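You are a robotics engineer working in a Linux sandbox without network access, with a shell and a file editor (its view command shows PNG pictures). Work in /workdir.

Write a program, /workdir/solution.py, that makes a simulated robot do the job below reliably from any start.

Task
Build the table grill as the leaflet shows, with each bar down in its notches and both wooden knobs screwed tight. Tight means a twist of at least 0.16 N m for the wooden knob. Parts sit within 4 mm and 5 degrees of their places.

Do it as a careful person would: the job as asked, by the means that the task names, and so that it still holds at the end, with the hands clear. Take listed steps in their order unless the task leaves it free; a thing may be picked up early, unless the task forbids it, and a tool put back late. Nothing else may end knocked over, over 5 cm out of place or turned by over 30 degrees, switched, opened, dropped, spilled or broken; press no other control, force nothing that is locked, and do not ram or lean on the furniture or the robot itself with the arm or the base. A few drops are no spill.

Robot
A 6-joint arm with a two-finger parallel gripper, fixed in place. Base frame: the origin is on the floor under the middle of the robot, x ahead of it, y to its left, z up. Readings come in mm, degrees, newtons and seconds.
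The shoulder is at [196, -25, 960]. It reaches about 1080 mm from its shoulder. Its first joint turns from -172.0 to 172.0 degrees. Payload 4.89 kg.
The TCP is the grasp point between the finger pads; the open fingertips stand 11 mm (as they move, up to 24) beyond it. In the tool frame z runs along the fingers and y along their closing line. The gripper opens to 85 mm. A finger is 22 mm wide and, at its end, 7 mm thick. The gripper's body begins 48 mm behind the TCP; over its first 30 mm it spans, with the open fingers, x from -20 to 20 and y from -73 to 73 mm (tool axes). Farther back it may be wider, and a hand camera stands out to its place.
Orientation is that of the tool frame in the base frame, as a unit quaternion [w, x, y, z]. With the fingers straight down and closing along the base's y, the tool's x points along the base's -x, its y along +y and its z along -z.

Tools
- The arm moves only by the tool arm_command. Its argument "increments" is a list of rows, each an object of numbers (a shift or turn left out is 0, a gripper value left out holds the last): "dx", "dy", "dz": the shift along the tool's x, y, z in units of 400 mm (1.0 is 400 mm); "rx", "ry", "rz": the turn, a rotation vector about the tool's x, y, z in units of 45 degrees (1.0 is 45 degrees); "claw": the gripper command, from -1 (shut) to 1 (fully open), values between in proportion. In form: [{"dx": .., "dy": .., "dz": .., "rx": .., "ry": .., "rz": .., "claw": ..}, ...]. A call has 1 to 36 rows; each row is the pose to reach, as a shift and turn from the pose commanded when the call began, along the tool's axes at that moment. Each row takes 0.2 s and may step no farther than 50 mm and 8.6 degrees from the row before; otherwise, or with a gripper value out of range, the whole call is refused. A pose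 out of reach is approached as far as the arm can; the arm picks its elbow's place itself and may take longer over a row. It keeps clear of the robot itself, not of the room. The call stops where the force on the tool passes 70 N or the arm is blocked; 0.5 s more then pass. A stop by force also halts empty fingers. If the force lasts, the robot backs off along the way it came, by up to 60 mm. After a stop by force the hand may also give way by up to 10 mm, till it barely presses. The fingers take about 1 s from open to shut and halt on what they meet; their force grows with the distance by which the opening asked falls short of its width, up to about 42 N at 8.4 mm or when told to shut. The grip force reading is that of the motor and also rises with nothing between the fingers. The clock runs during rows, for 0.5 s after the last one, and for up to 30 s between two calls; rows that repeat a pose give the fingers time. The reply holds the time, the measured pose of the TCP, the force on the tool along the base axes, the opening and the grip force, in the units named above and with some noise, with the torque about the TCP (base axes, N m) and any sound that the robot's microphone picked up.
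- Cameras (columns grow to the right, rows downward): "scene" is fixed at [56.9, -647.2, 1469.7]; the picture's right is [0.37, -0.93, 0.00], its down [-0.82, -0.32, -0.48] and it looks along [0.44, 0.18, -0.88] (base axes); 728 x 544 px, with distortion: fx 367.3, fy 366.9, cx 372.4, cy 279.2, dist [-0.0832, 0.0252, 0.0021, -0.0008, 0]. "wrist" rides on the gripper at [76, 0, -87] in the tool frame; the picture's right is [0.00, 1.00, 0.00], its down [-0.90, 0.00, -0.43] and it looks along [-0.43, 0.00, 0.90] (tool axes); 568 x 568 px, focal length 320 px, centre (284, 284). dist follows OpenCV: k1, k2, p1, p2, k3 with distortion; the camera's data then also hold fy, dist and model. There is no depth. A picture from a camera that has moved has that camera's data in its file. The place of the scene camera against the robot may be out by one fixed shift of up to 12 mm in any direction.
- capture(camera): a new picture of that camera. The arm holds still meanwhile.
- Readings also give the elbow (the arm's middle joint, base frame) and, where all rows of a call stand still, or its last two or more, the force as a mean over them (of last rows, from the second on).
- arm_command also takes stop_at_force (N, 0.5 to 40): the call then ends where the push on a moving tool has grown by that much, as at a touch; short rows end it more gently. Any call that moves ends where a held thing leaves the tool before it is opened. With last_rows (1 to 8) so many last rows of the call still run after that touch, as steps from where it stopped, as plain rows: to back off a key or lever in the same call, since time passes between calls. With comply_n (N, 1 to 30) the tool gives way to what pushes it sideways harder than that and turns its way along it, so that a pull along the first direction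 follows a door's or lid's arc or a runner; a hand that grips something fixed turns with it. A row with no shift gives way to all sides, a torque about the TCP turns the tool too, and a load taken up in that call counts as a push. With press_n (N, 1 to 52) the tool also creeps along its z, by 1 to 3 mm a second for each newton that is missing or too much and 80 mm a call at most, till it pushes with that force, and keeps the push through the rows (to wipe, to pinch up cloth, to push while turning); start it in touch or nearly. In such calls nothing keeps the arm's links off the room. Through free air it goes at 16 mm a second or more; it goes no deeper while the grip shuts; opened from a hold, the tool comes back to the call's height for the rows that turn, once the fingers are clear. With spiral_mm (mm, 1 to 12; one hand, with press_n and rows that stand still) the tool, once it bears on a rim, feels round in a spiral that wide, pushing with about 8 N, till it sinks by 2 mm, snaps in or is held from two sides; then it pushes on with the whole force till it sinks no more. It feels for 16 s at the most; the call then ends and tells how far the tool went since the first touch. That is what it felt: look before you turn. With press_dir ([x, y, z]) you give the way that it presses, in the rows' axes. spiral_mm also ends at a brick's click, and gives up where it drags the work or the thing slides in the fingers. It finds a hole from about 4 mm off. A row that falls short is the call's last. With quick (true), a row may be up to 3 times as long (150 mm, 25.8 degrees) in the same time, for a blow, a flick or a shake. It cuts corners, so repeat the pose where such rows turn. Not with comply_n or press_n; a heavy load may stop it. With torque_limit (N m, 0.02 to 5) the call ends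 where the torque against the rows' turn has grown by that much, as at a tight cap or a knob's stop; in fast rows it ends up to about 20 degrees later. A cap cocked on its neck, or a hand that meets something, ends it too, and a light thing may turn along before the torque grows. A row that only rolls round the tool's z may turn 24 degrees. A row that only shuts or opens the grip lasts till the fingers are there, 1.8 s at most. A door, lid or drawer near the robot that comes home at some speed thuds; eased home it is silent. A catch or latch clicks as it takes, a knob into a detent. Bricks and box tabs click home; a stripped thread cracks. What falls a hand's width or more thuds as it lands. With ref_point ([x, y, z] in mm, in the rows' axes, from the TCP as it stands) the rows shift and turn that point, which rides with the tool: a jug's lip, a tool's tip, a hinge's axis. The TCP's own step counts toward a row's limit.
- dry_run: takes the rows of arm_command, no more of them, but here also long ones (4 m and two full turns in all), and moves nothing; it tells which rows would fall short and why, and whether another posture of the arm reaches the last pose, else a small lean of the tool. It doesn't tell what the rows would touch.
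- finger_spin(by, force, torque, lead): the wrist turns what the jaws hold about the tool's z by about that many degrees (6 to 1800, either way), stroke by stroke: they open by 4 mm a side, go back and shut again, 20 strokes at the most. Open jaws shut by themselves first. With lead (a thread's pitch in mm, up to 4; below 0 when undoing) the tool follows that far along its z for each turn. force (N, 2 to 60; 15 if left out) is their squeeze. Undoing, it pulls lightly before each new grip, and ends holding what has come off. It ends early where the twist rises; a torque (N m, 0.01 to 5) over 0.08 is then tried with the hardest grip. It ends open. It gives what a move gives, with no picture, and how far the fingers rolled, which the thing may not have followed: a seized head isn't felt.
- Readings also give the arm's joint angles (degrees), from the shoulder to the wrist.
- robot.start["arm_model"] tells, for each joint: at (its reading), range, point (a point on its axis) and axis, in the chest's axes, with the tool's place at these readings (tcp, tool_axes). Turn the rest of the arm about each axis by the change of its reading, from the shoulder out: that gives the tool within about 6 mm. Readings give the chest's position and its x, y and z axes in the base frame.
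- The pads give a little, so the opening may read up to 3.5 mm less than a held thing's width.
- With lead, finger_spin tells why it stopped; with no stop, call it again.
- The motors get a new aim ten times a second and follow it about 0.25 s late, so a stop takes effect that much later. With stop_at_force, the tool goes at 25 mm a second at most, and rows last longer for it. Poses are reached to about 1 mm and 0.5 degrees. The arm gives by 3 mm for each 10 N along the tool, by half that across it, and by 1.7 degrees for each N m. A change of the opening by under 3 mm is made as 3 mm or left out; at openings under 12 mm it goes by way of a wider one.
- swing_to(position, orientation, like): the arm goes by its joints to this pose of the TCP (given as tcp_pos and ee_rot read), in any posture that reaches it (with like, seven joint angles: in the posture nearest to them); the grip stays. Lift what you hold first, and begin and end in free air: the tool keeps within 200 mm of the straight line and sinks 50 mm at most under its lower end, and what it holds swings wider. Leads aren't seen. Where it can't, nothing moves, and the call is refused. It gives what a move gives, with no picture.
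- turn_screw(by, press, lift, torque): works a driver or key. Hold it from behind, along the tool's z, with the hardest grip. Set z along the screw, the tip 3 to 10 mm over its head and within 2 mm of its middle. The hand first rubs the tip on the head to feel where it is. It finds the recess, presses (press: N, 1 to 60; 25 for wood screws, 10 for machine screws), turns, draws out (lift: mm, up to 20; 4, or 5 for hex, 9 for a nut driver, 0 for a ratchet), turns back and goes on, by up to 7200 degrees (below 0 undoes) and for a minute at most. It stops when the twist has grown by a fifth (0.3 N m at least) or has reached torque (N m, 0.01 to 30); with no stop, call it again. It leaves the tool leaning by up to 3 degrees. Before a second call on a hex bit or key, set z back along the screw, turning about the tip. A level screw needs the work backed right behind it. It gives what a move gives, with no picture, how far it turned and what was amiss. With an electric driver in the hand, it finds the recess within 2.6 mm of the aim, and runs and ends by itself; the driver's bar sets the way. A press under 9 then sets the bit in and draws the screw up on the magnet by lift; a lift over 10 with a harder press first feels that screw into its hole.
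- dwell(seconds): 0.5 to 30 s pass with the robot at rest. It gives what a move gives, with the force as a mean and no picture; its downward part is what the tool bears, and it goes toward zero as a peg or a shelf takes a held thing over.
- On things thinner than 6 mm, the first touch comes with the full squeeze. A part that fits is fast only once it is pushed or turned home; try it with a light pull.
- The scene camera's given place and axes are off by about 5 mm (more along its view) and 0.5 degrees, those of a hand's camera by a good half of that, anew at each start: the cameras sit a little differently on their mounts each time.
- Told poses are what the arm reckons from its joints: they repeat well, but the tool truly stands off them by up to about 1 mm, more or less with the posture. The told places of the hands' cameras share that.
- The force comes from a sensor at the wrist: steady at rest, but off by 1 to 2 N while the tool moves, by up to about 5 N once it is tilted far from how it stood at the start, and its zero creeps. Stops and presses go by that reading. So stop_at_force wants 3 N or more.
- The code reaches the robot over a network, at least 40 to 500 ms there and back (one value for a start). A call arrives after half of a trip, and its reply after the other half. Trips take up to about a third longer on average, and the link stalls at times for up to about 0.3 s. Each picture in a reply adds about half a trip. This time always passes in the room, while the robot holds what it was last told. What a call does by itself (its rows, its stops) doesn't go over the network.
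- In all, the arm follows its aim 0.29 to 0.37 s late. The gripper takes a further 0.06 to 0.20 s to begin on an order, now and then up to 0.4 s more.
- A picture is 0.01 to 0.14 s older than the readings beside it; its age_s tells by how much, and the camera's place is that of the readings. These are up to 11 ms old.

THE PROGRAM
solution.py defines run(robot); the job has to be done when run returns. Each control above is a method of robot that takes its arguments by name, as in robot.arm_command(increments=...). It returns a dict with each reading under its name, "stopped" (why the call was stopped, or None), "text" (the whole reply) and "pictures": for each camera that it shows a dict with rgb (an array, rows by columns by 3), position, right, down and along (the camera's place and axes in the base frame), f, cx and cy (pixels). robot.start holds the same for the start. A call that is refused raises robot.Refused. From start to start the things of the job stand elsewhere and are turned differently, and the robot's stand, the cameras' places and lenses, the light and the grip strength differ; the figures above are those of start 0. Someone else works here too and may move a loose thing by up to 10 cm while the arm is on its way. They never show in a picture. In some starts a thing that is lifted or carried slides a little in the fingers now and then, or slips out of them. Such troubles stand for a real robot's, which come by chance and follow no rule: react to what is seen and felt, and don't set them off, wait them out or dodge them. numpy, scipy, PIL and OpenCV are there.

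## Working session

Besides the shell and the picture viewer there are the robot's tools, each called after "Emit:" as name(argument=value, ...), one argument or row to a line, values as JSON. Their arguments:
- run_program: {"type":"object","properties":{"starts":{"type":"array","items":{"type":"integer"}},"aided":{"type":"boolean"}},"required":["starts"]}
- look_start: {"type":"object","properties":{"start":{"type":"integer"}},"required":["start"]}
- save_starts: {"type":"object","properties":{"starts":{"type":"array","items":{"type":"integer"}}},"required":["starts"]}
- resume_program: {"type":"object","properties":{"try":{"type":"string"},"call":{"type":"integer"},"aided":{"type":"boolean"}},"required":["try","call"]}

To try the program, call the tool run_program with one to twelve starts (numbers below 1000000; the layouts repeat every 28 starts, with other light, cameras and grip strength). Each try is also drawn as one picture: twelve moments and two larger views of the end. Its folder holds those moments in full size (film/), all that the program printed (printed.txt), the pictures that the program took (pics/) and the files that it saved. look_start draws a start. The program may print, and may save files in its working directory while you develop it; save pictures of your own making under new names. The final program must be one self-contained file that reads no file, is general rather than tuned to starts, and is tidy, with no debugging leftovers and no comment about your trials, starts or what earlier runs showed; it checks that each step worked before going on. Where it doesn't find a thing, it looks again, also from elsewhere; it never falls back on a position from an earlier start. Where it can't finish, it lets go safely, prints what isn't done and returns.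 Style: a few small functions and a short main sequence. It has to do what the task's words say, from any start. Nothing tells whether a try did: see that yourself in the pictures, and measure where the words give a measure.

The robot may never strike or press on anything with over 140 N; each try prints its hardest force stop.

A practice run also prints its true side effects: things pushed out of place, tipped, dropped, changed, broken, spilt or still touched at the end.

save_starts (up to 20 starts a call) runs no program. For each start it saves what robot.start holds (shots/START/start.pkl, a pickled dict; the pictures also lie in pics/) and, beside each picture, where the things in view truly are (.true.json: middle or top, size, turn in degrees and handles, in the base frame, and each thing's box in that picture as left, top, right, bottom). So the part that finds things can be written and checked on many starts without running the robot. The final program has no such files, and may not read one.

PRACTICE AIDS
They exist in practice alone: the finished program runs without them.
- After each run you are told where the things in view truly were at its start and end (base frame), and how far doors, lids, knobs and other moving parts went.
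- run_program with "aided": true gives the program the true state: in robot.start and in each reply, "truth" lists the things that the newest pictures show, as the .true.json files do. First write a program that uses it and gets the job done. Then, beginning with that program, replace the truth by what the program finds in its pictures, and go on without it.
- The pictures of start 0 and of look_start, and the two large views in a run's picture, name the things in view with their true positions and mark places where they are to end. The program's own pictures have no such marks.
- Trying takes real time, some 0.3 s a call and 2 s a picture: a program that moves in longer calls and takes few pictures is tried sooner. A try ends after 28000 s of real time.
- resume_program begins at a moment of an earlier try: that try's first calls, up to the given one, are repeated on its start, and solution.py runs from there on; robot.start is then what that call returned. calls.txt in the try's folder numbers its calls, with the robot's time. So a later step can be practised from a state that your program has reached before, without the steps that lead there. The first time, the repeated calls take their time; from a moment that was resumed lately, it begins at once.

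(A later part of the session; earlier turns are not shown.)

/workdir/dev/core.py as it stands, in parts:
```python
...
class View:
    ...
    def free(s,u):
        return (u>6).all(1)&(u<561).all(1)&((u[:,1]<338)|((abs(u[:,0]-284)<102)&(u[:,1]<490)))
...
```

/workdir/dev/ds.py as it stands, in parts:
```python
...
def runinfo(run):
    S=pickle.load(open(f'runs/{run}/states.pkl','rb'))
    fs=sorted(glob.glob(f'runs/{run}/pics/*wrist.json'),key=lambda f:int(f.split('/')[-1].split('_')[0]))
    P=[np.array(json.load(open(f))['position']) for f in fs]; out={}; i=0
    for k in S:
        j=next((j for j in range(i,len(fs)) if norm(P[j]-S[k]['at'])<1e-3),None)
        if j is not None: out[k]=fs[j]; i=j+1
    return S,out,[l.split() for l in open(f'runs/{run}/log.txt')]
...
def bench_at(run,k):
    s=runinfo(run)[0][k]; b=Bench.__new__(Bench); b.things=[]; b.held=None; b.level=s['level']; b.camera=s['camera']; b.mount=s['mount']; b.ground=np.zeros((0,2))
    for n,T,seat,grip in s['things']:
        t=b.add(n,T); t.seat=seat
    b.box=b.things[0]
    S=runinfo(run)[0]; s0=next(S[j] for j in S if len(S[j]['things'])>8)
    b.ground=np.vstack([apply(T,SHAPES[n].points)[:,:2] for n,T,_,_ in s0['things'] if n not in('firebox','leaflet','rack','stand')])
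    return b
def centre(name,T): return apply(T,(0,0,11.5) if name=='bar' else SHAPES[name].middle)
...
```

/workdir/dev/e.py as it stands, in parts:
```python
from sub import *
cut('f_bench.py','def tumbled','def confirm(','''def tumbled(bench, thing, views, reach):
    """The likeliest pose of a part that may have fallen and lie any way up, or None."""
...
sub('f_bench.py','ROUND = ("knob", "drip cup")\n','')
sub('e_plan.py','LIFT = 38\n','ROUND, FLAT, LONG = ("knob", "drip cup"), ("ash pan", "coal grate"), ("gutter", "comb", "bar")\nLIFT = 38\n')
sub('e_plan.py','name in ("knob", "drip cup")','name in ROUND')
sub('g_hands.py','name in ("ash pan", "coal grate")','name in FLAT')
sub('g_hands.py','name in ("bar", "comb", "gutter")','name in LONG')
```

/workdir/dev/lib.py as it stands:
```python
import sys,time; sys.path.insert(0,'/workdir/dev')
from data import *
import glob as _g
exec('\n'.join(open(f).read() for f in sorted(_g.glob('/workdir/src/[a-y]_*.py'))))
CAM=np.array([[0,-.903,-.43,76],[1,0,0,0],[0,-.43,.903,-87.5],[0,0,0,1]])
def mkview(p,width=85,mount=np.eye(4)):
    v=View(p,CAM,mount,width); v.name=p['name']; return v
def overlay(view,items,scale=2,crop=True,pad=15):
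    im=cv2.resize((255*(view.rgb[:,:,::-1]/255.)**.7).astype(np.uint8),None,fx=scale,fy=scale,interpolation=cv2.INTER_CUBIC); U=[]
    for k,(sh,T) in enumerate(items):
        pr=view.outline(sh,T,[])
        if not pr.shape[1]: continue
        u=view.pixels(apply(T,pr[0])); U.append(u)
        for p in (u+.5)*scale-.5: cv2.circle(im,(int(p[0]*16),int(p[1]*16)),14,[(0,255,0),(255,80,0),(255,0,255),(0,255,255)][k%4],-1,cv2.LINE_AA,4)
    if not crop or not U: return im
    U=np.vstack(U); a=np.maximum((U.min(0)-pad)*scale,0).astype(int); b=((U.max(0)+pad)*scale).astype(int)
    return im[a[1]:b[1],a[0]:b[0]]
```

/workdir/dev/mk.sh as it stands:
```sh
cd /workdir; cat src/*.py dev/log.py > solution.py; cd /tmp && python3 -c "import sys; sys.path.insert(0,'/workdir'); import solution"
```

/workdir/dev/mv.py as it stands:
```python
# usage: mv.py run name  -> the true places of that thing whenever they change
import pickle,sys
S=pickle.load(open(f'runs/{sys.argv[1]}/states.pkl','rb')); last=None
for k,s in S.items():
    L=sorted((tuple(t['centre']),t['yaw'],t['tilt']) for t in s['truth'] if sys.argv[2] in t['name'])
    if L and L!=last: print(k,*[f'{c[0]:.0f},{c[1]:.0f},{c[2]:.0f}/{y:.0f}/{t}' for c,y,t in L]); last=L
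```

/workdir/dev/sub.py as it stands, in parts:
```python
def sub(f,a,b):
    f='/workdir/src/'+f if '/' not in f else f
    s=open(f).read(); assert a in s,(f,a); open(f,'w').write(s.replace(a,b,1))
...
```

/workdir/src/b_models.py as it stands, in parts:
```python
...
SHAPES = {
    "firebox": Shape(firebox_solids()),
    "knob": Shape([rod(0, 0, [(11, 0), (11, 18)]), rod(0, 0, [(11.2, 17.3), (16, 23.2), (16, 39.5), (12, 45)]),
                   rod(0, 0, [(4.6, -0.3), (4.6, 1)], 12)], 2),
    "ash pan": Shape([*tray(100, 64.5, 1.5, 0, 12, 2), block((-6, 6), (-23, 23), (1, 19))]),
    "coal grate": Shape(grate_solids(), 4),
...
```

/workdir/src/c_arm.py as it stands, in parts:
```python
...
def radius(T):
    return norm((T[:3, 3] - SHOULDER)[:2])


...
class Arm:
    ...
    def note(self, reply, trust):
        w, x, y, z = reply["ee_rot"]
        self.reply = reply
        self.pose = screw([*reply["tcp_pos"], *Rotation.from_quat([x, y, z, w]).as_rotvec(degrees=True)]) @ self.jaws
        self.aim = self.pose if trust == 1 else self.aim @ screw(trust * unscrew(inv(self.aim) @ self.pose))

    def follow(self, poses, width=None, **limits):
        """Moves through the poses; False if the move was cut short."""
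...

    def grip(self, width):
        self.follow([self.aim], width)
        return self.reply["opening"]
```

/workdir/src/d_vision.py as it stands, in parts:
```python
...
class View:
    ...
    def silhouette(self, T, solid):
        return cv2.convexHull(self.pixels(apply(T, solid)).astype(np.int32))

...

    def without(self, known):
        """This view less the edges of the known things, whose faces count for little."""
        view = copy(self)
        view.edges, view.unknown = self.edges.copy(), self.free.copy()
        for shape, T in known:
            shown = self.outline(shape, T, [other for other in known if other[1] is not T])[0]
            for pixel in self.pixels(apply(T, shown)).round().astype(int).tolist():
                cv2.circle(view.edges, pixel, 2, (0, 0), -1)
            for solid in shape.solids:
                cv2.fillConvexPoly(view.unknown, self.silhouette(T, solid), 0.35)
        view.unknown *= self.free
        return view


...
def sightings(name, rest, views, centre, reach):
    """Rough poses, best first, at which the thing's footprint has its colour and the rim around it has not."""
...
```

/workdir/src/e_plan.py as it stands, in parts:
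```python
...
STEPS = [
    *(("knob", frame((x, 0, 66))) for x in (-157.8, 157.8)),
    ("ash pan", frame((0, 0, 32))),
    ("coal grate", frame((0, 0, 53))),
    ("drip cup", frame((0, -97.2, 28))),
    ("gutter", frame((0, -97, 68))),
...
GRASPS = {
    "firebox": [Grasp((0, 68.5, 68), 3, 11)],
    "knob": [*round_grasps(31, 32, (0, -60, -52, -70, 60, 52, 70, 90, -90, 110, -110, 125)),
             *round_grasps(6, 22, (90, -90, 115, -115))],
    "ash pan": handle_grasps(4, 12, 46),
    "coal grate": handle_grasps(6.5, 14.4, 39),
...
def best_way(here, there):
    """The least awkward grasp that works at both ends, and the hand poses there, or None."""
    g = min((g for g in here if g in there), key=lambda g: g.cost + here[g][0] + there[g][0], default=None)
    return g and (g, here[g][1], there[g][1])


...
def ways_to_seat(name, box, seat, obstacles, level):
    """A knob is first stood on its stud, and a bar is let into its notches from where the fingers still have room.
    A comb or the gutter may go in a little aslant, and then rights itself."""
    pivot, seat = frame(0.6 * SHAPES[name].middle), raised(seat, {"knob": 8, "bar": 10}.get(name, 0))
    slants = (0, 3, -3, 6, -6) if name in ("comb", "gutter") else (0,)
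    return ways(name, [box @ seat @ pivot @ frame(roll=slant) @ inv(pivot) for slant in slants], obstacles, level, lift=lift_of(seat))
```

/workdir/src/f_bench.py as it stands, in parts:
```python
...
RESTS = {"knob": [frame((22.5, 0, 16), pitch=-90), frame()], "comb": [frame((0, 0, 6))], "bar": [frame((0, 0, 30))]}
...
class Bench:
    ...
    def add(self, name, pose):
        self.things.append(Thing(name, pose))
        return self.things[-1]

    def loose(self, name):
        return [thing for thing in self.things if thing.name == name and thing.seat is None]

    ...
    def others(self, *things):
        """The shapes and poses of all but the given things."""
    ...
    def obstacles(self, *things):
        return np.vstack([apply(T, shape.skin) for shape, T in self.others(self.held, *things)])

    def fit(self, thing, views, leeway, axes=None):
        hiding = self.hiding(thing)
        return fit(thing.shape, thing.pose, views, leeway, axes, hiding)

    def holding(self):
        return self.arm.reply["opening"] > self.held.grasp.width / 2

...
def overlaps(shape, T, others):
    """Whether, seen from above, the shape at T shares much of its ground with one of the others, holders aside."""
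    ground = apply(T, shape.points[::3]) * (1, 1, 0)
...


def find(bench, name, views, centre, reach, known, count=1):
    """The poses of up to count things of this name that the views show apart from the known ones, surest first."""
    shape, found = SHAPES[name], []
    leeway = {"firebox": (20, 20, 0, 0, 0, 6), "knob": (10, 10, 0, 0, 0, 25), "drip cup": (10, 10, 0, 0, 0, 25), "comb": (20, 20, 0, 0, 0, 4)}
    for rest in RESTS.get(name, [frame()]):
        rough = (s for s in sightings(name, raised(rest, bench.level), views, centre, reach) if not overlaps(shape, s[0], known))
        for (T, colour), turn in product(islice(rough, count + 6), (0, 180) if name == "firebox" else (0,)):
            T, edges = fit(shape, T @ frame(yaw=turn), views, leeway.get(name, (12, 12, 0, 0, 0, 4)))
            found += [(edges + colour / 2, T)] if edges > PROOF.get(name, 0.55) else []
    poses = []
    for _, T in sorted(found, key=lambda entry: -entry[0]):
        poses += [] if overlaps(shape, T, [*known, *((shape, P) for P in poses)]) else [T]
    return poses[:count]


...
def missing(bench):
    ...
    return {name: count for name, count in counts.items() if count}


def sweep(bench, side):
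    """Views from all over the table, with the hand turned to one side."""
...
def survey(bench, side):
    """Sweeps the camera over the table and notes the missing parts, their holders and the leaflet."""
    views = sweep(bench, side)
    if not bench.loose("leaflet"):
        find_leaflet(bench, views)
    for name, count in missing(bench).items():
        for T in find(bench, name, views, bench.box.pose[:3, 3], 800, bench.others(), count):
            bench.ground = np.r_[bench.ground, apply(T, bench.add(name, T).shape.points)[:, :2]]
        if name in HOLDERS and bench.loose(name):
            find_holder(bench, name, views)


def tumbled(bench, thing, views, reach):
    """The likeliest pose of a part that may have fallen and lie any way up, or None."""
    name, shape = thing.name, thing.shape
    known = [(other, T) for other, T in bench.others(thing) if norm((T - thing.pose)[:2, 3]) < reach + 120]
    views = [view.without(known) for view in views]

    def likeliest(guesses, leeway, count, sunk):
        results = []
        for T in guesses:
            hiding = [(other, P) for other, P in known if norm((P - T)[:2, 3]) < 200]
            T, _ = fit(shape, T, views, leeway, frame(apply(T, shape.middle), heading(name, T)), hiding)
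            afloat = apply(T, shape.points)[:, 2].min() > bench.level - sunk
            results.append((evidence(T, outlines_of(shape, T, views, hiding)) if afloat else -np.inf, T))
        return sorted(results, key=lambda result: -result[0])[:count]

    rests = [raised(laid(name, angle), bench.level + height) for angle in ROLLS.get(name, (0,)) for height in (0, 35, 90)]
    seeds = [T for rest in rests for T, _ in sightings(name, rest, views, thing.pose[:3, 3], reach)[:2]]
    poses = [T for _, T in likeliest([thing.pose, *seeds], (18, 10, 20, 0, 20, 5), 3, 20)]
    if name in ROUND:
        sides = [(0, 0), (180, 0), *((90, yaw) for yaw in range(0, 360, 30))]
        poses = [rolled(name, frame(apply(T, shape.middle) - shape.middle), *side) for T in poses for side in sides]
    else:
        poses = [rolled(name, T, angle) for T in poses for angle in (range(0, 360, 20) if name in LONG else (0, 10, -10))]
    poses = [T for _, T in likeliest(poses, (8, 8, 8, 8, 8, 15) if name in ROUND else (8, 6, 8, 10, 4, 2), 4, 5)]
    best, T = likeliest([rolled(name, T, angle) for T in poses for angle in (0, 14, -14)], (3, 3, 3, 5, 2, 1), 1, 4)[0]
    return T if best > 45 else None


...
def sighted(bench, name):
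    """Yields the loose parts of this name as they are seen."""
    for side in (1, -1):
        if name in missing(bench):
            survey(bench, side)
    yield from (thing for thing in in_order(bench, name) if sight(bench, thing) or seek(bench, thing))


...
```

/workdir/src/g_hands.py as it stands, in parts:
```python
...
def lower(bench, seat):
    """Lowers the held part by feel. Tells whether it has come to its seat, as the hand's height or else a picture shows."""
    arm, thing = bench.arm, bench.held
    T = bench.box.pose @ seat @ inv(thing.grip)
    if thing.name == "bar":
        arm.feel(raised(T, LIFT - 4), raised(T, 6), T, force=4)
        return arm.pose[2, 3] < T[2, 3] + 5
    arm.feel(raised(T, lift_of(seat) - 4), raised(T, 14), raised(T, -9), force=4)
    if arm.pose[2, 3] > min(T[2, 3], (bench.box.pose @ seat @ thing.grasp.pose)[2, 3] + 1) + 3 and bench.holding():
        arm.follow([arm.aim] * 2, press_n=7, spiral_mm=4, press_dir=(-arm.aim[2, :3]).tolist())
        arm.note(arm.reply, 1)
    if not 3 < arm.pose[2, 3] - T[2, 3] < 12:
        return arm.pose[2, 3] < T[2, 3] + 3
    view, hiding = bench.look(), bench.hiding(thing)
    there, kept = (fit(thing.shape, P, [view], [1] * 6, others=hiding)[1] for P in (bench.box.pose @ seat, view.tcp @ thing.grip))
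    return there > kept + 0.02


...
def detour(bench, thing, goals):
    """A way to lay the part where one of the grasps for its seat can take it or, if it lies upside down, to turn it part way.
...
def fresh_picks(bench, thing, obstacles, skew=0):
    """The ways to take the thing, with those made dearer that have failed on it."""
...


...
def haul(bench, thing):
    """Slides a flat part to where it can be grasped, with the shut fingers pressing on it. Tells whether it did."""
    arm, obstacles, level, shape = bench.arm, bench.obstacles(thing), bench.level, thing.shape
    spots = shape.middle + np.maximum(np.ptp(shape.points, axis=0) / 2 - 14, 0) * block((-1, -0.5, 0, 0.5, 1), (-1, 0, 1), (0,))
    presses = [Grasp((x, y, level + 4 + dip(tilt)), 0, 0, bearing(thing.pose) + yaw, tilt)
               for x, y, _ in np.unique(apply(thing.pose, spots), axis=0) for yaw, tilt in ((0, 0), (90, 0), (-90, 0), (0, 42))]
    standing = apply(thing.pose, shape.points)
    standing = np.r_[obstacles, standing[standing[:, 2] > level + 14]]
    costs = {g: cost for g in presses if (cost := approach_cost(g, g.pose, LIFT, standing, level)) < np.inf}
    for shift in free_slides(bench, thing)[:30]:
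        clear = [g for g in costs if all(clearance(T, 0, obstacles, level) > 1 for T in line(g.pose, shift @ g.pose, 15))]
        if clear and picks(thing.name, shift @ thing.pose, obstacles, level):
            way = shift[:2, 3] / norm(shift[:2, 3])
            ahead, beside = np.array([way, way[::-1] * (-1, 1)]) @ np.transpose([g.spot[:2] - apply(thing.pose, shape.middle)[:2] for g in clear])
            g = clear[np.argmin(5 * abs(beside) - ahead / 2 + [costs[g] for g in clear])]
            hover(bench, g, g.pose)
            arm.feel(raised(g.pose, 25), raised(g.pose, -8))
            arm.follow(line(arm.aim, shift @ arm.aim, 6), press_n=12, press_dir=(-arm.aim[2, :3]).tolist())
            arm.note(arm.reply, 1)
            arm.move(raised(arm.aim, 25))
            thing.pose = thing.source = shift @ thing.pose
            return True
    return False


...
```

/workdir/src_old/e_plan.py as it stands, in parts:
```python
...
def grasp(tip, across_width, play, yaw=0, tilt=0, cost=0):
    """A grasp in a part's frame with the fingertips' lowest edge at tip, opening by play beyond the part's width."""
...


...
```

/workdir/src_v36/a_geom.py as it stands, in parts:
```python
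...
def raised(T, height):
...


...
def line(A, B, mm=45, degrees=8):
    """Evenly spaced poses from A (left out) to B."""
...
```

View /workdir/dev/t.png

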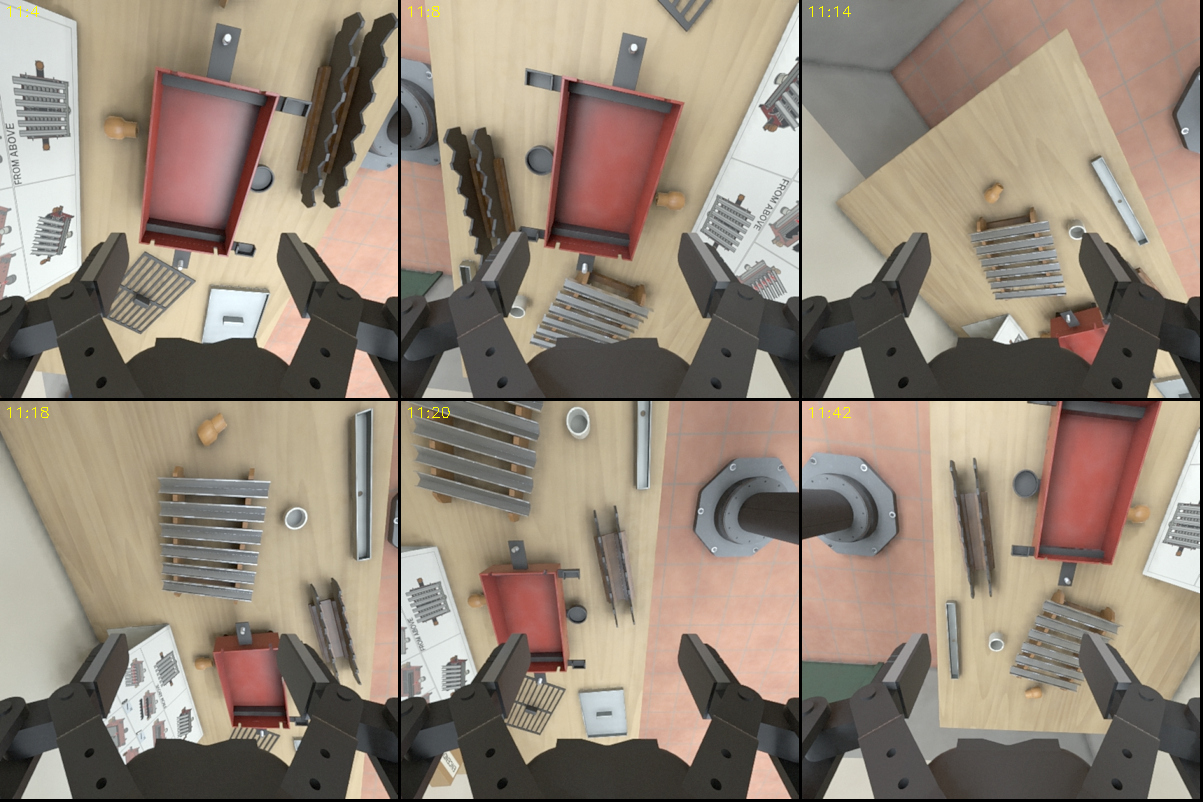

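```bash
cd /workdir && export OMP_NUM_THREADS=1 OPENBLAS_NUM_THREADS=1 && grep -n -B8 -A3 'Mz -0.18' runs/039_start9/log.txt | cut -c1-170 | head -30; python3 dev/mv.py 039_start3 knob; sed -n '/^ *102 /,/^ *146 /p' runs/039_start3/log.txt | cut -c1-170 | head -20; python3 dev/ov.py 0.7 3 039_start3:105 039_start3:107 039_start3:109
```

```text
52- 79  348 tighten knob
53- 82  354   fit firebox 1 4 0.79 [-0.6  0.2 -0.1  0.  -0.  -0. ]  true[ 1.3 -0.7  0.3] tilt0
54- 83  359     arm_co stop_a=5 [841.6   9.9 870. ] F [0.6 0.  0.8] Mz -0.01 w 50.4 
55- 84  360     arm_co [841.5   9.2 870.2] F [-0.2 -2.1  0.7] Mz -0.01 w 32.1 
56- 85  428     finger by=1080 torque=0.25 [842.4   8.9 868.3] F [0.2 0.  0.3] Mz -0.02 w 47.6 
57- 86  496     finger by=1080 torque=0.25 [842.6   9.4 866.5] F [ 0.1 -0.2  0.3] Mz -0.02 w 47.6 
58- 87  532     finger by=1080 torque=0.25 [842.4   9.4 866.6] F [0.4 0.3 0.3] Mz 0.0 w 47.6 t the wrist rose to the torqu
59- 88  534     arm_co [842.4   9.4 866.7] F [0.2 0.3 0.7] Mz 0.0 w 31.6 
60: 89  535     arm_co torque=0.25 [842.4   9.3 866.7] F [ 0.7  0.2 -0.1] Mz -0.18 w 31.6 row 3: the torque grew by the
61- 90  537     arm_co [842.4   9.3 866.7] F [0.1 0.5 0.2] Mz 0.0 w 50.4 
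62- 92  538 inspect knob
63- 95  542   fit firebox 2 4 0.74 [ 0.1  0.1 -0.1  0.   0.  -0.1]  true[ 1.3 -0.9  0.4] tilt0
2 708,-98,766/115/90 727,-326,766/-14/90
43 697,-63,765/139/78 727,-326,766/-14/90
56 727,-326,766/-14/90 869,305,891/145/2
61 727,-326,766/-14/90 870,309,846/147/0
87 727,-326,766/-14/90 869,309,839/146/0
105 783,-348,774/-109/137 869,309,839/146/0
102  437     arm_co [ 715.9 -322.5  898. ] F [ 0.6 -1.2 -0.7] Mz 0.05 w 0.0 
102  437 !! MISHAP build_in on purpose
102  437 build_in knob 
109  452 tumbled none cpu8
109  452 sight knob False true[ 56.4 -22.1   7.4] tilt137 cpu8
109  452 seek knob
127  488 tumbled none cpu14
145  532 tumbled none cpu16
145  532 !! MISHAP build_in no knob could be found and grasped
145  532 build_in knob 
152  566 tumbled none cpu8
152  566 sight knob False true[ 56.4 -22.1   7.4] tilt137 cpu9
152  566 seek knob
170  603 tumbled none cpu13
188  646 tumbled none cpu16
188  646 !! MISHAP build_in no knob could be found and grasped
188  646 END cpu 137
```

View /workdir/dev/t.png

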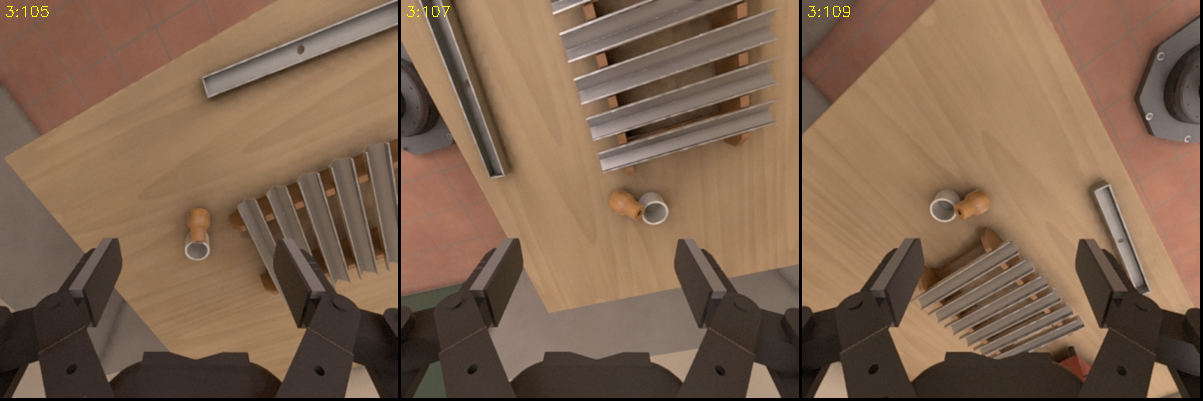

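```bash
cd /workdir && export OMP_NUM_THREADS=1 OPENBLAS_NUM_THREADS=1 && cat dev/sub.py dev/dt2.py dev/dt.py dev/sim.py; ls dev
```

```text
def sub(f,a,b):
    f='/workdir/src/'+f if '/' not in f else f
    s=open(f).read(); assert a in s,(f,a); open(f,'w').write(s.replace(a,b,1))
def cut(f,a,b,new):
    f='/workdir/src/'+f if '/' not in f else f
    s=open(f).read(); i=s.index(a); j=s.index(b,i) if b else len(s); open(f,'w').write(s[:i]+new+s[j:])
from ds import *
# tumbled finder on recorded sights: run:last_capture:name
for a in sys.argv[1:]:
    run,last,n=a.split(':'); last=int(last); S=runinfo(run)[0]; ks=[k for k in S if k<=last][-3:]; nxt=min(k for k in S if k>last)
    b=bench_at(run,ks[-1]); b2=bench_at(run,nxt); cen=apply(view(run,ks[0]).pose,(0,0,300))
    i=min((i for i,t in enumerate(b.things) if t.name.split()[-1]==n),key=lambda i:norm((b.things[i].pose[:3,3]-cen)[:2])); t=b.things[i]
    for o,o2 in zip(b.things,b2.things):
        if o is not t: o.pose=o2.pose
    t0=time.time(); print(a,end=' '); T=tumbled(b,t,[view(run,k) for k in ks],330)
    if T is None: print('none'); continue
    tr=[x for k in ks if (x:=true_of(S[k],t.name,T))]
    print(f'tilt{np.degrees(np.arccos(T[2,2]*.9999)):.0f}',(np.array(tr[0]['centre'])-centre(t.name,T),tr[0]['tilt']) if tr else '',f'{time.time()-t0:.0f}s',flush=True)
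from ds import *
# usage: dt.py names  -> runs the tumbled finder on the drop data
names=sys.argv[1].split(','); ims=[]
for run in sys.argv[2:] or [f'033_start{s}' for s in (0,5,12,22)]:
    S=runinfo(run)[0]; extra=[]
    for n,src,ks,i in pickle.load(open(f'runs/{run}/drops.pkl','rb')):
        if n.split()[-1] not in names: continue
        b=bench_at(run,ks[0]); t=b.things[i]; t.pose=src
        for m,P in extra: b.add(m,P)
        V=[view(run,k) for k in ks]; t0=time.time(); print(run[9:],n,end=' ')
        for o in b.things[1:]:
            if o is not t and o.name!='leaflet' and norm((o.pose-src)[:2,3])<250:
                P,e=b.fit(o,V,(15,15,0,0,0,7) if o.name=='stand' else (8,8,0,0,0,4)); o.pose=P if e>.42 else o.pose
        T=tumbled(b,t,V,330); e=float(T is not None); T=src if T is None else T; extra+=[(n,T)]*int(e>.45)
        L=[x for k in ks for x in S[k]['truth'] if NAMES.get(x['name'],x['name'])==n]; c=centre(n,T)
        tr=min(L,key=lambda x:norm(c-x['centre'])) if L else None
        print(f'\n     e{e:.2f} tilt{np.degrees(np.arccos(T[2,2]*.9999)):.0f}',(np.array(tr['centre'])-c,tr['tilt']) if tr else '',f'{time.time()-t0:.0f}s',flush=True)
        im=overlay(V[0],[(t.shape,T)],1.2,pad=25)[:330,:330].copy(); cv2.putText(im,f'{run[9:]}:{ks[0]}',(4,16),0,.5,(0,255,255),1); ims.append(im)
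cv2.imwrite('dev/t_%s.png'%names[0],vis.stack(ims,4))
# geometry-only run through the whole job for each layout
from p1 import *
def job(s):
    th,B=layout(s); t0=time.time(); b=Bench.__new__(Bench); b.things=[]; b.held=None; b.level=750
    for n,T in th: b.add(n,T)
    b.box=next(t for t in b.things if t.name=='firebox')
    b.ground=np.vstack([apply(T,SHAPES[n].points)[:,:2] for n,T in th if n not in('firebox','leaflet','rack','stand')])
    out=f'{s}:'; L=lambda T:'%.0f'%np.degrees(np.arccos(-T[2,2]*.99999))
    if not in_reach(outward(b.box.pose,1)):
        g=nearer_place(b); out+=' NODRAG' if g is None else ' drag%.0f'%norm((g-b.box.pose)[:2,3]); b.box.pose=b.box.pose if g is None else g
    for name,seat in STEPS:
        if len(sys.argv)>2 and name.split()[-1] not in sys.argv[2].split(',') :
            th=sorted(b.loose(name),key=lambda t:norm((t.pose-b.box.pose)[:2,3]))
            if th: th[0].seat=seat
            continue
        for _ in range(3):
            way=None
            for t in in_order(b,name):
                obs=b.obstacles(t); goals=ways_to_seat(name,b.box.pose,seat,obs,750)
                starts=fresh_picks(b,t,obs); direct=best_way(starts,goals)
                way=direct or detour(b,t,goals)
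                if way: break
                out+=f' [{name} goals {len(goals)}]'
            if not way: out+=f' FAIL {name}'; break
            g,a,z=way
            if direct:
                if g.cost>=40 or max(int(L(a)),int(L(z)))>25: out+=f' {name.split()[-1][:3]}{L(a)}>{L(z)}'+(f'C{g.cost:.0f}' if g.cost>=40 else '')
                t.seat=seat; break
            out+=f' ({name.split()[-1][:3]} {L(a)}>{L(z)} w{g.width})'; t.pose=z@inv(g.pose)
        if name=='knob' and not ways('knob',[b.box.pose@raised(seat,8)],b.obstacles(t),750,GRASPS['knob'][:2]): out+=' NOSPIN'
    return out+f' t={time.time()-t0:.0f}'
if __name__=='__main__':
    from multiprocessing import Pool
    for r in Pool(2).imap(job,eval(sys.argv[1])): print(r,flush=True)
all10.pkl
arm2.py
b1.py
base.py
br.sh
calruns.pkl
col.py
core.py
data.py
drops.py
ds.py
dt.py
dt2.py
dv.py
e.py
ex1.py
ex2.py
ex3.py
ex4.py
ex5.py
ex6.py
ex7.py
ex8.py
f1.py
fb10.pkl
fit2.py
fit3.py
fit4.py
fitdims.py
g1.py
g2.py
g3.py
g4.py
g5.py
h1.py
h2.py
h3.py
h4.py
h5.py
h6.py
hand.py
inject.py
jaws.pkl
k1.py
layouts.png
lib.py
log.py
m0.png
m1.py
m18.png
m27.png
m9.png
mk.sh
models.py
mont.py
mounts.pkl
mv.py
o1.txt
o2.txt
ov.py
p1.py
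p2.py
p3.py
reach.py
resume.py
sim.py
slip.py
sub.py
t.png
t2.png
t_bar.png
t_comb.png
t_gutter.png
t_knob.png
tile.py
truth.py
v1.py
v2.py
v3.py
v4.py
v5.py
v6.py
vis.py
x1.py
x2.py
x3.py
x4.py
x5.py
x6.py
x7.py
```

```bash
cd /workdir && export OMP_NUM_THREADS=1 OPENBLAS_NUM_THREADS=1 && cat dev/p1.py | head -50; python3 - <<'E'
import sys; sys.path.insert(0,'dev')
from sub import *
sub('d_vision.py','''    def without(self, known):''','''    def past(self, shape, T):
        """This view with the shape blanked out, so that what it hides counts neither for nor against."""
        view = copy(self)
        view.free = view.unknown = self.free.copy()
        for solid in shape.solids:
            cv2.fillConvexPoly(view.free, self.silhouette(T, solid), 0)
        return view

    def without(self, known):''')
sub('f_bench.py','''*((90, yaw) for yaw in range(0, 360, 30))]''','''*product((50, 90, 130), range(0, 360, 30))]''')
sub('g_hands.py','''    if arm.pose[2, 3] > min(T[2, 3], (bench.box.pose @ seat @ thing.grasp.pose)[2, 3] + 1) + 3 and bench.holding():
        arm.follow([arm.aim] * 2, press_n=7, spiral_mm=4, press_dir=(-arm.aim[2, :3]).tolist())
        arm.note(arm.reply, 1)
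''','''    for search in ({}, {"spiral_mm": 4}):
        if arm.pose[2, 3] > min(T[2, 3], (bench.box.pose @ seat @ thing.grasp.pose)[2, 3] + 1) + 3 and bench.holding():
            arm.press([arm.aim] * 4, 7, **search)
''')
sub('g_hands.py','''            arm.follow(line(arm.aim, shift @ arm.aim, 6), press_n=12, press_dir=(-arm.aim[2, :3]).tolist())
            arm.note(arm.reply, 1)
''','''            arm.press(line(arm.aim, shift @ arm.aim, 6), 12)
''')
sub('c_arm.py','''    def grip(self, width):''','''    def press(self, poses, force, **search):
        """Moves through the poses while it pushes down with that force."""
        self.follow(poses, press_n=force, press_dir=(-self.aim[2, :3]).tolist(), **search)
        self.note(self.reply, 1)

    def grip(self, width):''')
E
python3 dev/dt2.py 039_start3:109:knob 039_start3:47:knob 039_start4:47:knob 039_start4:123:knob 039_start4:226:cup 039_start13:215:cup
cat > dev/s1.py <<'E'
from ds import *
# knob sightings in the first survey: with / without the firebox views and masking
for run in sys.argv[1:]:
    S=runinfo(run)[0]; ks=sorted(S); k0=next(k for k in ks if len(S[k]['things'])>8); b=bench_at(run,k0)
    def V(k):
        v=view(run,k); v.pose=v.told@b.mount; return v
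    fb=[V(k) for k in ks[:5]]; sw=[V(k) for k in ks[5:14]]
    tr={tuple(t['centre']) for k in ks[:14] for t in S[k]['truth'] if 'knob' in t['name']}
    known=[(t.shape,t.pose) for t in b.things if t.name not in('knob','drip cup')]
    for lab,views in (('sweep',sw),('past',[v.past(b.box.shape,b.box.pose) for v in sw]),('both',[v.past(b.box.shape,b.box.pose) for v in fb+sw])):
        out=[]
        for rest in RESTS['knob']:
            for T,c in islice((s for s in sightings('knob',raised(rest,b.level),views,b.box.pose[:3,3],800) if not overlaps(SHAPES['knob'],s[0],known)),8):
                T,e=fit(SHAPES['knob'],T,views,(10,10,0,0,0,25)); p=centre('knob',T)
                out.append((e+c/2,f"{'*' if min(norm(p-t) for t in tr)<5 else ''}{e*100:.0f}/{c*100:.0f}({p[0]:.0f},{p[1]:.0f})"))
        print(run,lab,*[x for _,x in sorted(out)[::-1][:6]],flush=True)
E
python3 dev/s1.py 039_start11 039_start3 039_start8 039_start9 039_start13
```

```text
from lib import *
def layout(s):
    t=json.load(open(f'/workdir/shots/{s}/pics/000_scene.true.json'))['things']
    th=[pose_from_truth(x) for x in t if x['name'] in NAMES and x['name']!='leaflet']
    B=[T for n,T in th if n=='firebox'][0]
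    for n,m,z in(('rack','bar',30),('stand','comb',6)):
        P=[T for k,T in th if k==m]; T=P[0].copy(); T[:3,3]=np.mean([p[:3,3] for p in P],0)-(0,0,z); th.append((n,T))
    return th,B
def cloud(th): return np.vstack([apply(T,SHAPES[n].skin) for n,T in th])
def job(s):
    th,B=layout(s); t=time.time()
    th=[x for x in th if x[0] not in('knob','ash pan')]+[('knob',B@frame((x,0,66))) for x in(-158,158)]
    G=[T for n,T in th if n=='coal grate'][0]; obs=cloud(th); out=f'{s} r={np.hypot(G[0,3]-60,G[1,3]):.0f} '
    for twist in (0,10,20,30):
        best=(np.inf,)
        for g in GRASPS['coal grate']:
          for sg in({-1,1} if twist else {1}):
            for turn in turns('coal grate'):
                T=G@turn@frame(yaw=sg*twist)@g.pose
                c=approach_cost(T,g.opening+twist/2,32,obs,750)
                if c<best[0]: best=(c,g.width,np.degrees(np.arccos(-T[2,2])),clearance(T,g.opening,cloud([x for x in th if x[0]!='coal grate']),750))
        out+=f'| tw{twist} '+' '.join('%.0f'%b for b in best)
        if best[0]<np.inf: break
    return out+f' t={time.time()-t:.1f}'
if __name__=='__main__':
    from multiprocessing import Pool
    print('\n'.join(Pool(2).map(job,range(28))))
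039_start3:109:knob tilt135 (array([ 0.2,  0.5, -1.8]), 137) 16s
039_start3:47:knob tilt78 (array([-0. , -0.3, -1.1]), 78) 15s
039_start4:47:knob tilt178 (array([ 0.1,  1.7, -0.8]), 180) 13s
039_start4:123:knob tilt77 (array([ 0.1,  0.5, -0.1]), 76) 11s
039_start4:226:cup tilt179  11s
039_start13:215:cup tilt179 (array([-1. , -0.1,  1.4]), 180) 14s
039_start11 sweep *65/80(857,-361) 21/68(866,-356) *29/44(977,127) 27/48(1267,617) 26/48(1187,694) 21/58(1280,631)
039_start11 past *65/80(857,-361) *51/68(977,127) 21/68(866,-356) 27/48(1267,617) 26/48(1187,694) 21/58(1280,631)
039_start11 both *63/76(857,-361) *51/71(977,126) 20/61(866,-356) 27/45(1187,694) 24/38(1325,738) 13/54(982,124)
039_start3 sweep *61/77(726,-326) *59/72(707,-98) 53/41(1195,576) 50/39(1195,576) 26/62(712,-111) 23/47(1183,691)
039_start3 past *61/77(726,-326) *59/72(707,-98) 53/42(1195,576) 39/39(1195,576) 27/62(713,-111) 17/61(747,-328)
039_start3 both *61/76(727,-326) *58/74(707,-98) 23/62(712,-111) 24/46(1183,691) 15/59(747,-328) 11/45(1182,679)
039_start8 sweep *64/71(640,32) *64/71(713,-173) 30/50(1221,703) 24/56(711,-190) 27/49(1237,706) 19/53(652,22)
039_start8 past *64/71(640,32) *64/71(713,-173) 31/50(1221,703) 28/49(1237,706) 24/56(711,-190) 26/39(1232,702)
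039_start8 both *63/72(713,-173) *62/73(640,32) 19/57(708,-184) 22/48(642,25) 20/46(1219,702) 20/41(1134,746)
039_start9 sweep *70/80(800,-382) *66/76(680,-327) 37/64(785,-379) 29/67(682,-337) 28/50(1223,632) 19/61(795,-378)
039_start9 past *70/80(800,-382) *66/76(680,-327) 37/64(785,-379) 29/67(682,-337) 28/50(1223,632) 18/61(795,-378)
039_start9 both *68/73(800,-382) *64/74(680,-327) 26/66(682,-337) 29/54(786,-379) 37/26(1186,723) 18/59(795,-378)
039_start13 sweep *68/74(640,-255) *62/75(689,-403) 23/64(686,-391) 21/51(1134,466) 22/43(1135,458) 16/54(654,-265)
039_start13 past *68/74(640,-255) *62/74(689,-403) 24/64(686,-391) 21/51(1134,466) 21/43(1136,458) 22/40(1081,458)
039_start13 both *65/70(640,-255) *61/72(688,-403) 23/60(686,-391) 19/49(632,-247) 23/38(1101,443) 14/44(1135,467)
```

```bash
cd /workdir && export OMP_NUM_THREADS=1 OPENBLAS_NUM_THREADS=1 && python3 - <<'E'
import sys; sys.path.insert(0,'dev')
from sub import *
sub('f_bench.py','''    views = sweep(bench, side)
    if not bench.loose("leaflet"):''','''    views = [view.past(bench.box.shape, bench.box.pose) for view in sweep(bench, side)]
    if not bench.loose("leaflet"):''')
sub('f_bench.py','''        rough = (s for s in sightings(name, raised(rest, bench.level), views, centre, reach) if not overlaps(shape, s[0], known))
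''','''        rough = sightings(name, raised(rest, bench.level), views, centre, reach)
        rough = ((T, colour) for T, colour in rough if radius(T) < 1150 and not overlaps(shape, T, known))
''')
sub('f_bench.py','''        if name in missing(bench):
            survey(bench, side)
    yield''','''        if not bench.loose(name):
            survey(bench, side)
    yield''')
E
cat > dev/k2.py <<'E'
from ds import *
run='039_start11'; S=runinfo(run)[0]; b=bench_at(run,49)
views=[view(run,k).past(b.box.shape,b.box.pose) for k in sorted(S)[5:14]]
T=find(b,'knob',views,b.box.pose[:3,3],800,b.others(),1)[0]; t=b.add('knob',T); print(centre('knob',T),radius(T),inv(b.box.pose)@T)
obs=b.obstacles(t); starts=fresh_picks(b,t,obs); L=lambda T:round(np.degrees(np.arccos(-T[2,2]*.99999)))
print([(GRASPS['knob'].index(g),round(c),L(P)) for g,(c,P) in starts.items()])
for name,seat in STEPS[:2]:
    goals=ways_to_seat('knob',b.box.pose,seat,obs,b.level); d=best_way(starts,goals); print(len(goals),d and (GRASPS['knob'].index(d[0]),L(d[1]),L(d[2])))
    if not d:
        d=detour(b,t,goals); print('detour',d and (GRASPS['knob'].index(d[0]),L(d[1]),L(d[2]),d[2][:3,3]))
E
python3 dev/k2.py
```

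```text
[977.4 126.6 765.8] 903.7078512729094 [[  0.    1.   -0.1  33.5]
 [  0.    0.1   1.  100.8]
 [  1.   -0.   -0.   16. ]
 [  0.    0.    0.    1. ]]
[(24, 20, 0), (25, 22, 0)]
14 None
detour (24, 0, 0, array([659. , 281.1, 775.7]))
14 None
detour (24, 0, 0, array([659. , 281.1, 775.7]))
```

```bash
cd /workdir && export OMP_NUM_THREADS=1 OPENBLAS_NUM_THREADS=1 && python3 - <<'E'
import sys; sys.path.insert(0,'dev')
from sub import *
sub('e_plan.py','''(0, -60, -52, -70, 60, 52, 70, 90, -90, 110, -110, 125)),''','''(0, -60, -52, -70, 60, 52, 70, 80, -80, 90, -90, 100, -100, 110, -110, 125)),''')
E
python3 dev/k2.py; (time python3 dev/sim.py "range(28)") 2>&1 | cut -c1-250
```

```text
[977.4 126.6 765.8] 903.7078512729094 [[  0.    1.   -0.1  33.5]
 [  0.    0.1   1.  100.8]
 [  1.   -0.   -0.   16. ]
 [  0.    0.    0.    1. ]]
[(22, 27, 10), (23, 31, 10), (32, 20, 0), (33, 22, 0)]
14 None
detour (32, 0, 0, array([659. , 281.1, 775.7]))
14 None
detour (32, 0, 0, array([659. , 281.1, 775.7]))
Still running in the background as job /tmp/bash_jobs.1000/acc7bbdffab9 (pid 8477).
```

```bash
cat /tmp/bash_jobs.1000/acc7bbdffab9/stdout | tail -34
```

```text
14 None
detour (32, 0, 0, array([659. , 281.1, 775.7]))
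0: (kno 0>0 w22) kno20>70 kno20>70 (gra 48>48 w14.4) bar0>3C100 bar0>3C100 bar0>3C100 bar0>3C100 bar0>3C100 t=53
1: kno30>60 kno30>60 gra38>38 bar0>3C100 bar0>3C100 bar0>3C100 bar0>3C100 bar0>3C100 t=33
2: kno38>52 kno20>70 gra38>38 bar0>3C100 bar0>3C100 bar0>3C100 bar0>3C115 bar0>3C115 t=35
3: (kno 0>0 w22) kno20>70 kno20>70 bar0>3C100 bar0>3C100 bar0>3C100 bar0>3C100 bar0>3C100 t=48
4: kno20>70 kno30>60 bar0>3C100 bar0>3C100 bar0>3C100 bar0>3C100 bar0>3C100 t=42
5: kno30>60 kno20>70 gra30>30 bar0>3C100 bar0>3C100 bar0>3C100 bar0>3C100 bar0>3C100 t=39
6: kno30>60 gra30>30 bar0>3C100 bar0>3C100 bar0>3C100 bar0>3C100 bar0>3C100 t=38
7: drag21 (kno 0>0 w22) kno20>70 kno20>70 com0>0C59 bar10>13C115 bar0>3C100 bar0>3C100 bar0>3C100 bar0>3C115 t=47
8: drag0 kno20>70 kno38>52 bar0>3C100 bar0>3C100 bar0>3C100 bar0>3C100 bar0>3C100 t=38
9: kno38>52 kno20>70 gra30>30 bar0>3C100 bar0>3C100 bar0>3C100 bar0>3C100 bar0>3C100 t=36
10: kno38>52 (kno 0>0 w32) kno20>70 bar10>7C100 bar0>3C100 bar0>3C100 bar0>3C100 bar0>3C100 t=50
11: (kno 0>0 w32) kno20>70 FAIL knob bar0>3C100 bar0>3C100 bar0>3C100 bar0>3C100 bar0>3C100 t=46
12: kno20>70 kno20>70 bar0>3C100 bar0>3C100 bar0>3C100 bar0>3C100 bar0>3C100 t=39
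13: kno20>70 (kno 0>0 w22) kno38>52 gra30>30 bar0>3C100 bar0>3C100 bar0>3C100 bar0>3C100 bar0>3C100 t=51
14: drag12 kno20>70 kno20>70 (gra 42>42 w14.4) bar0>3C100 bar0>3C100 bar0>3C100 bar0>3C100 bar0>3C100 t=42
15: kno30>60 (kno 10>10 w32) kno30>60 FAIL drip cup bar0>3C100 bar0>3C100 bar0>3C100 bar0>3C100 bar0>3C100 t=48
16: drag48 kno20>70 kno38>52 (gra 30>30 w39) gut30>30 com10>10C138 bar0>3C100 bar0>3C100 bar0>3C100 bar0>3C100 bar0>3C100 t=44
17: drag0 kno20>70 kno20>70 gra38>38 bar0>3C100 bar0>3C100 bar0>3C100 bar0>3C100 bar0>3C115 t=36
18: drag60 kno30>60 kno38>52 gra30>30 bar0>3C115 bar0>3C100 bar0>3C100 bar0>3C100 bar0>3C100 t=40
19: kno20>70 (kno 0>0 w32) kno20>70 bar0>3C100 bar0>3C100 bar0>3C100 bar0>3C100 bar0>3C100 t=49
20: kno20>70 kno30>60 bar0>3C100 bar0>3C100 bar0>3C100 bar0>3C100 bar0>3C100 t=40
21: kno30>60 kno30>60 bar0>3C100 bar0>3C100 bar0>3C100 bar0>3C100 bar0>3C100 t=39
22: drag0 kno30>60 (gra 45>45 w14.4) bar0>3C100 bar0>3C100 bar0>3C100 bar0>3C100 bar0>3C100 t=43
23: drag9 kno20>70 kno38>52 gra30>30 bar0>3C100 bar0>3C100 bar0>3C100 bar0>3C100 bar0>3C100 t=36
24: drag12 kno30>60 kno38>52 (gra 42>42 w39) bar0>3C100 bar0>3C100 bar0>3C100 bar0>3C100 bar0>3C100 t=42
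25: kno20>70 kno30>60 bar0>3C100 bar0>3C100 bar0>3C100 bar0>3C100 bar0>3C100 t=38
26: drag24 (kno 25>25 w22) kno30>60 kno30>60 gra30>30 bar0>3C100 bar0>3C100 bar0>3C100 bar0>3C100 bar0>3C100 t=44
27: kno38>52 (kno 0>0 w22) kno30>60 bar0>3C100 bar0>3C100 bar0>3C100 bar0>3C100 bar0>3C100 t=56

real	10m15.840s
user	19m44.800s
sys	0m0.344s
```

```bash
cd /workdir && sh dev/mk.sh && tail -3 solution.py
```

```text
    _S.lost=_S.lost+1 if not ok and open('brief.txt').read().endswith('grasped ') else 0
    if _S.lost>=2: _b('ABORT'); raise SystemExit
    return ok
```

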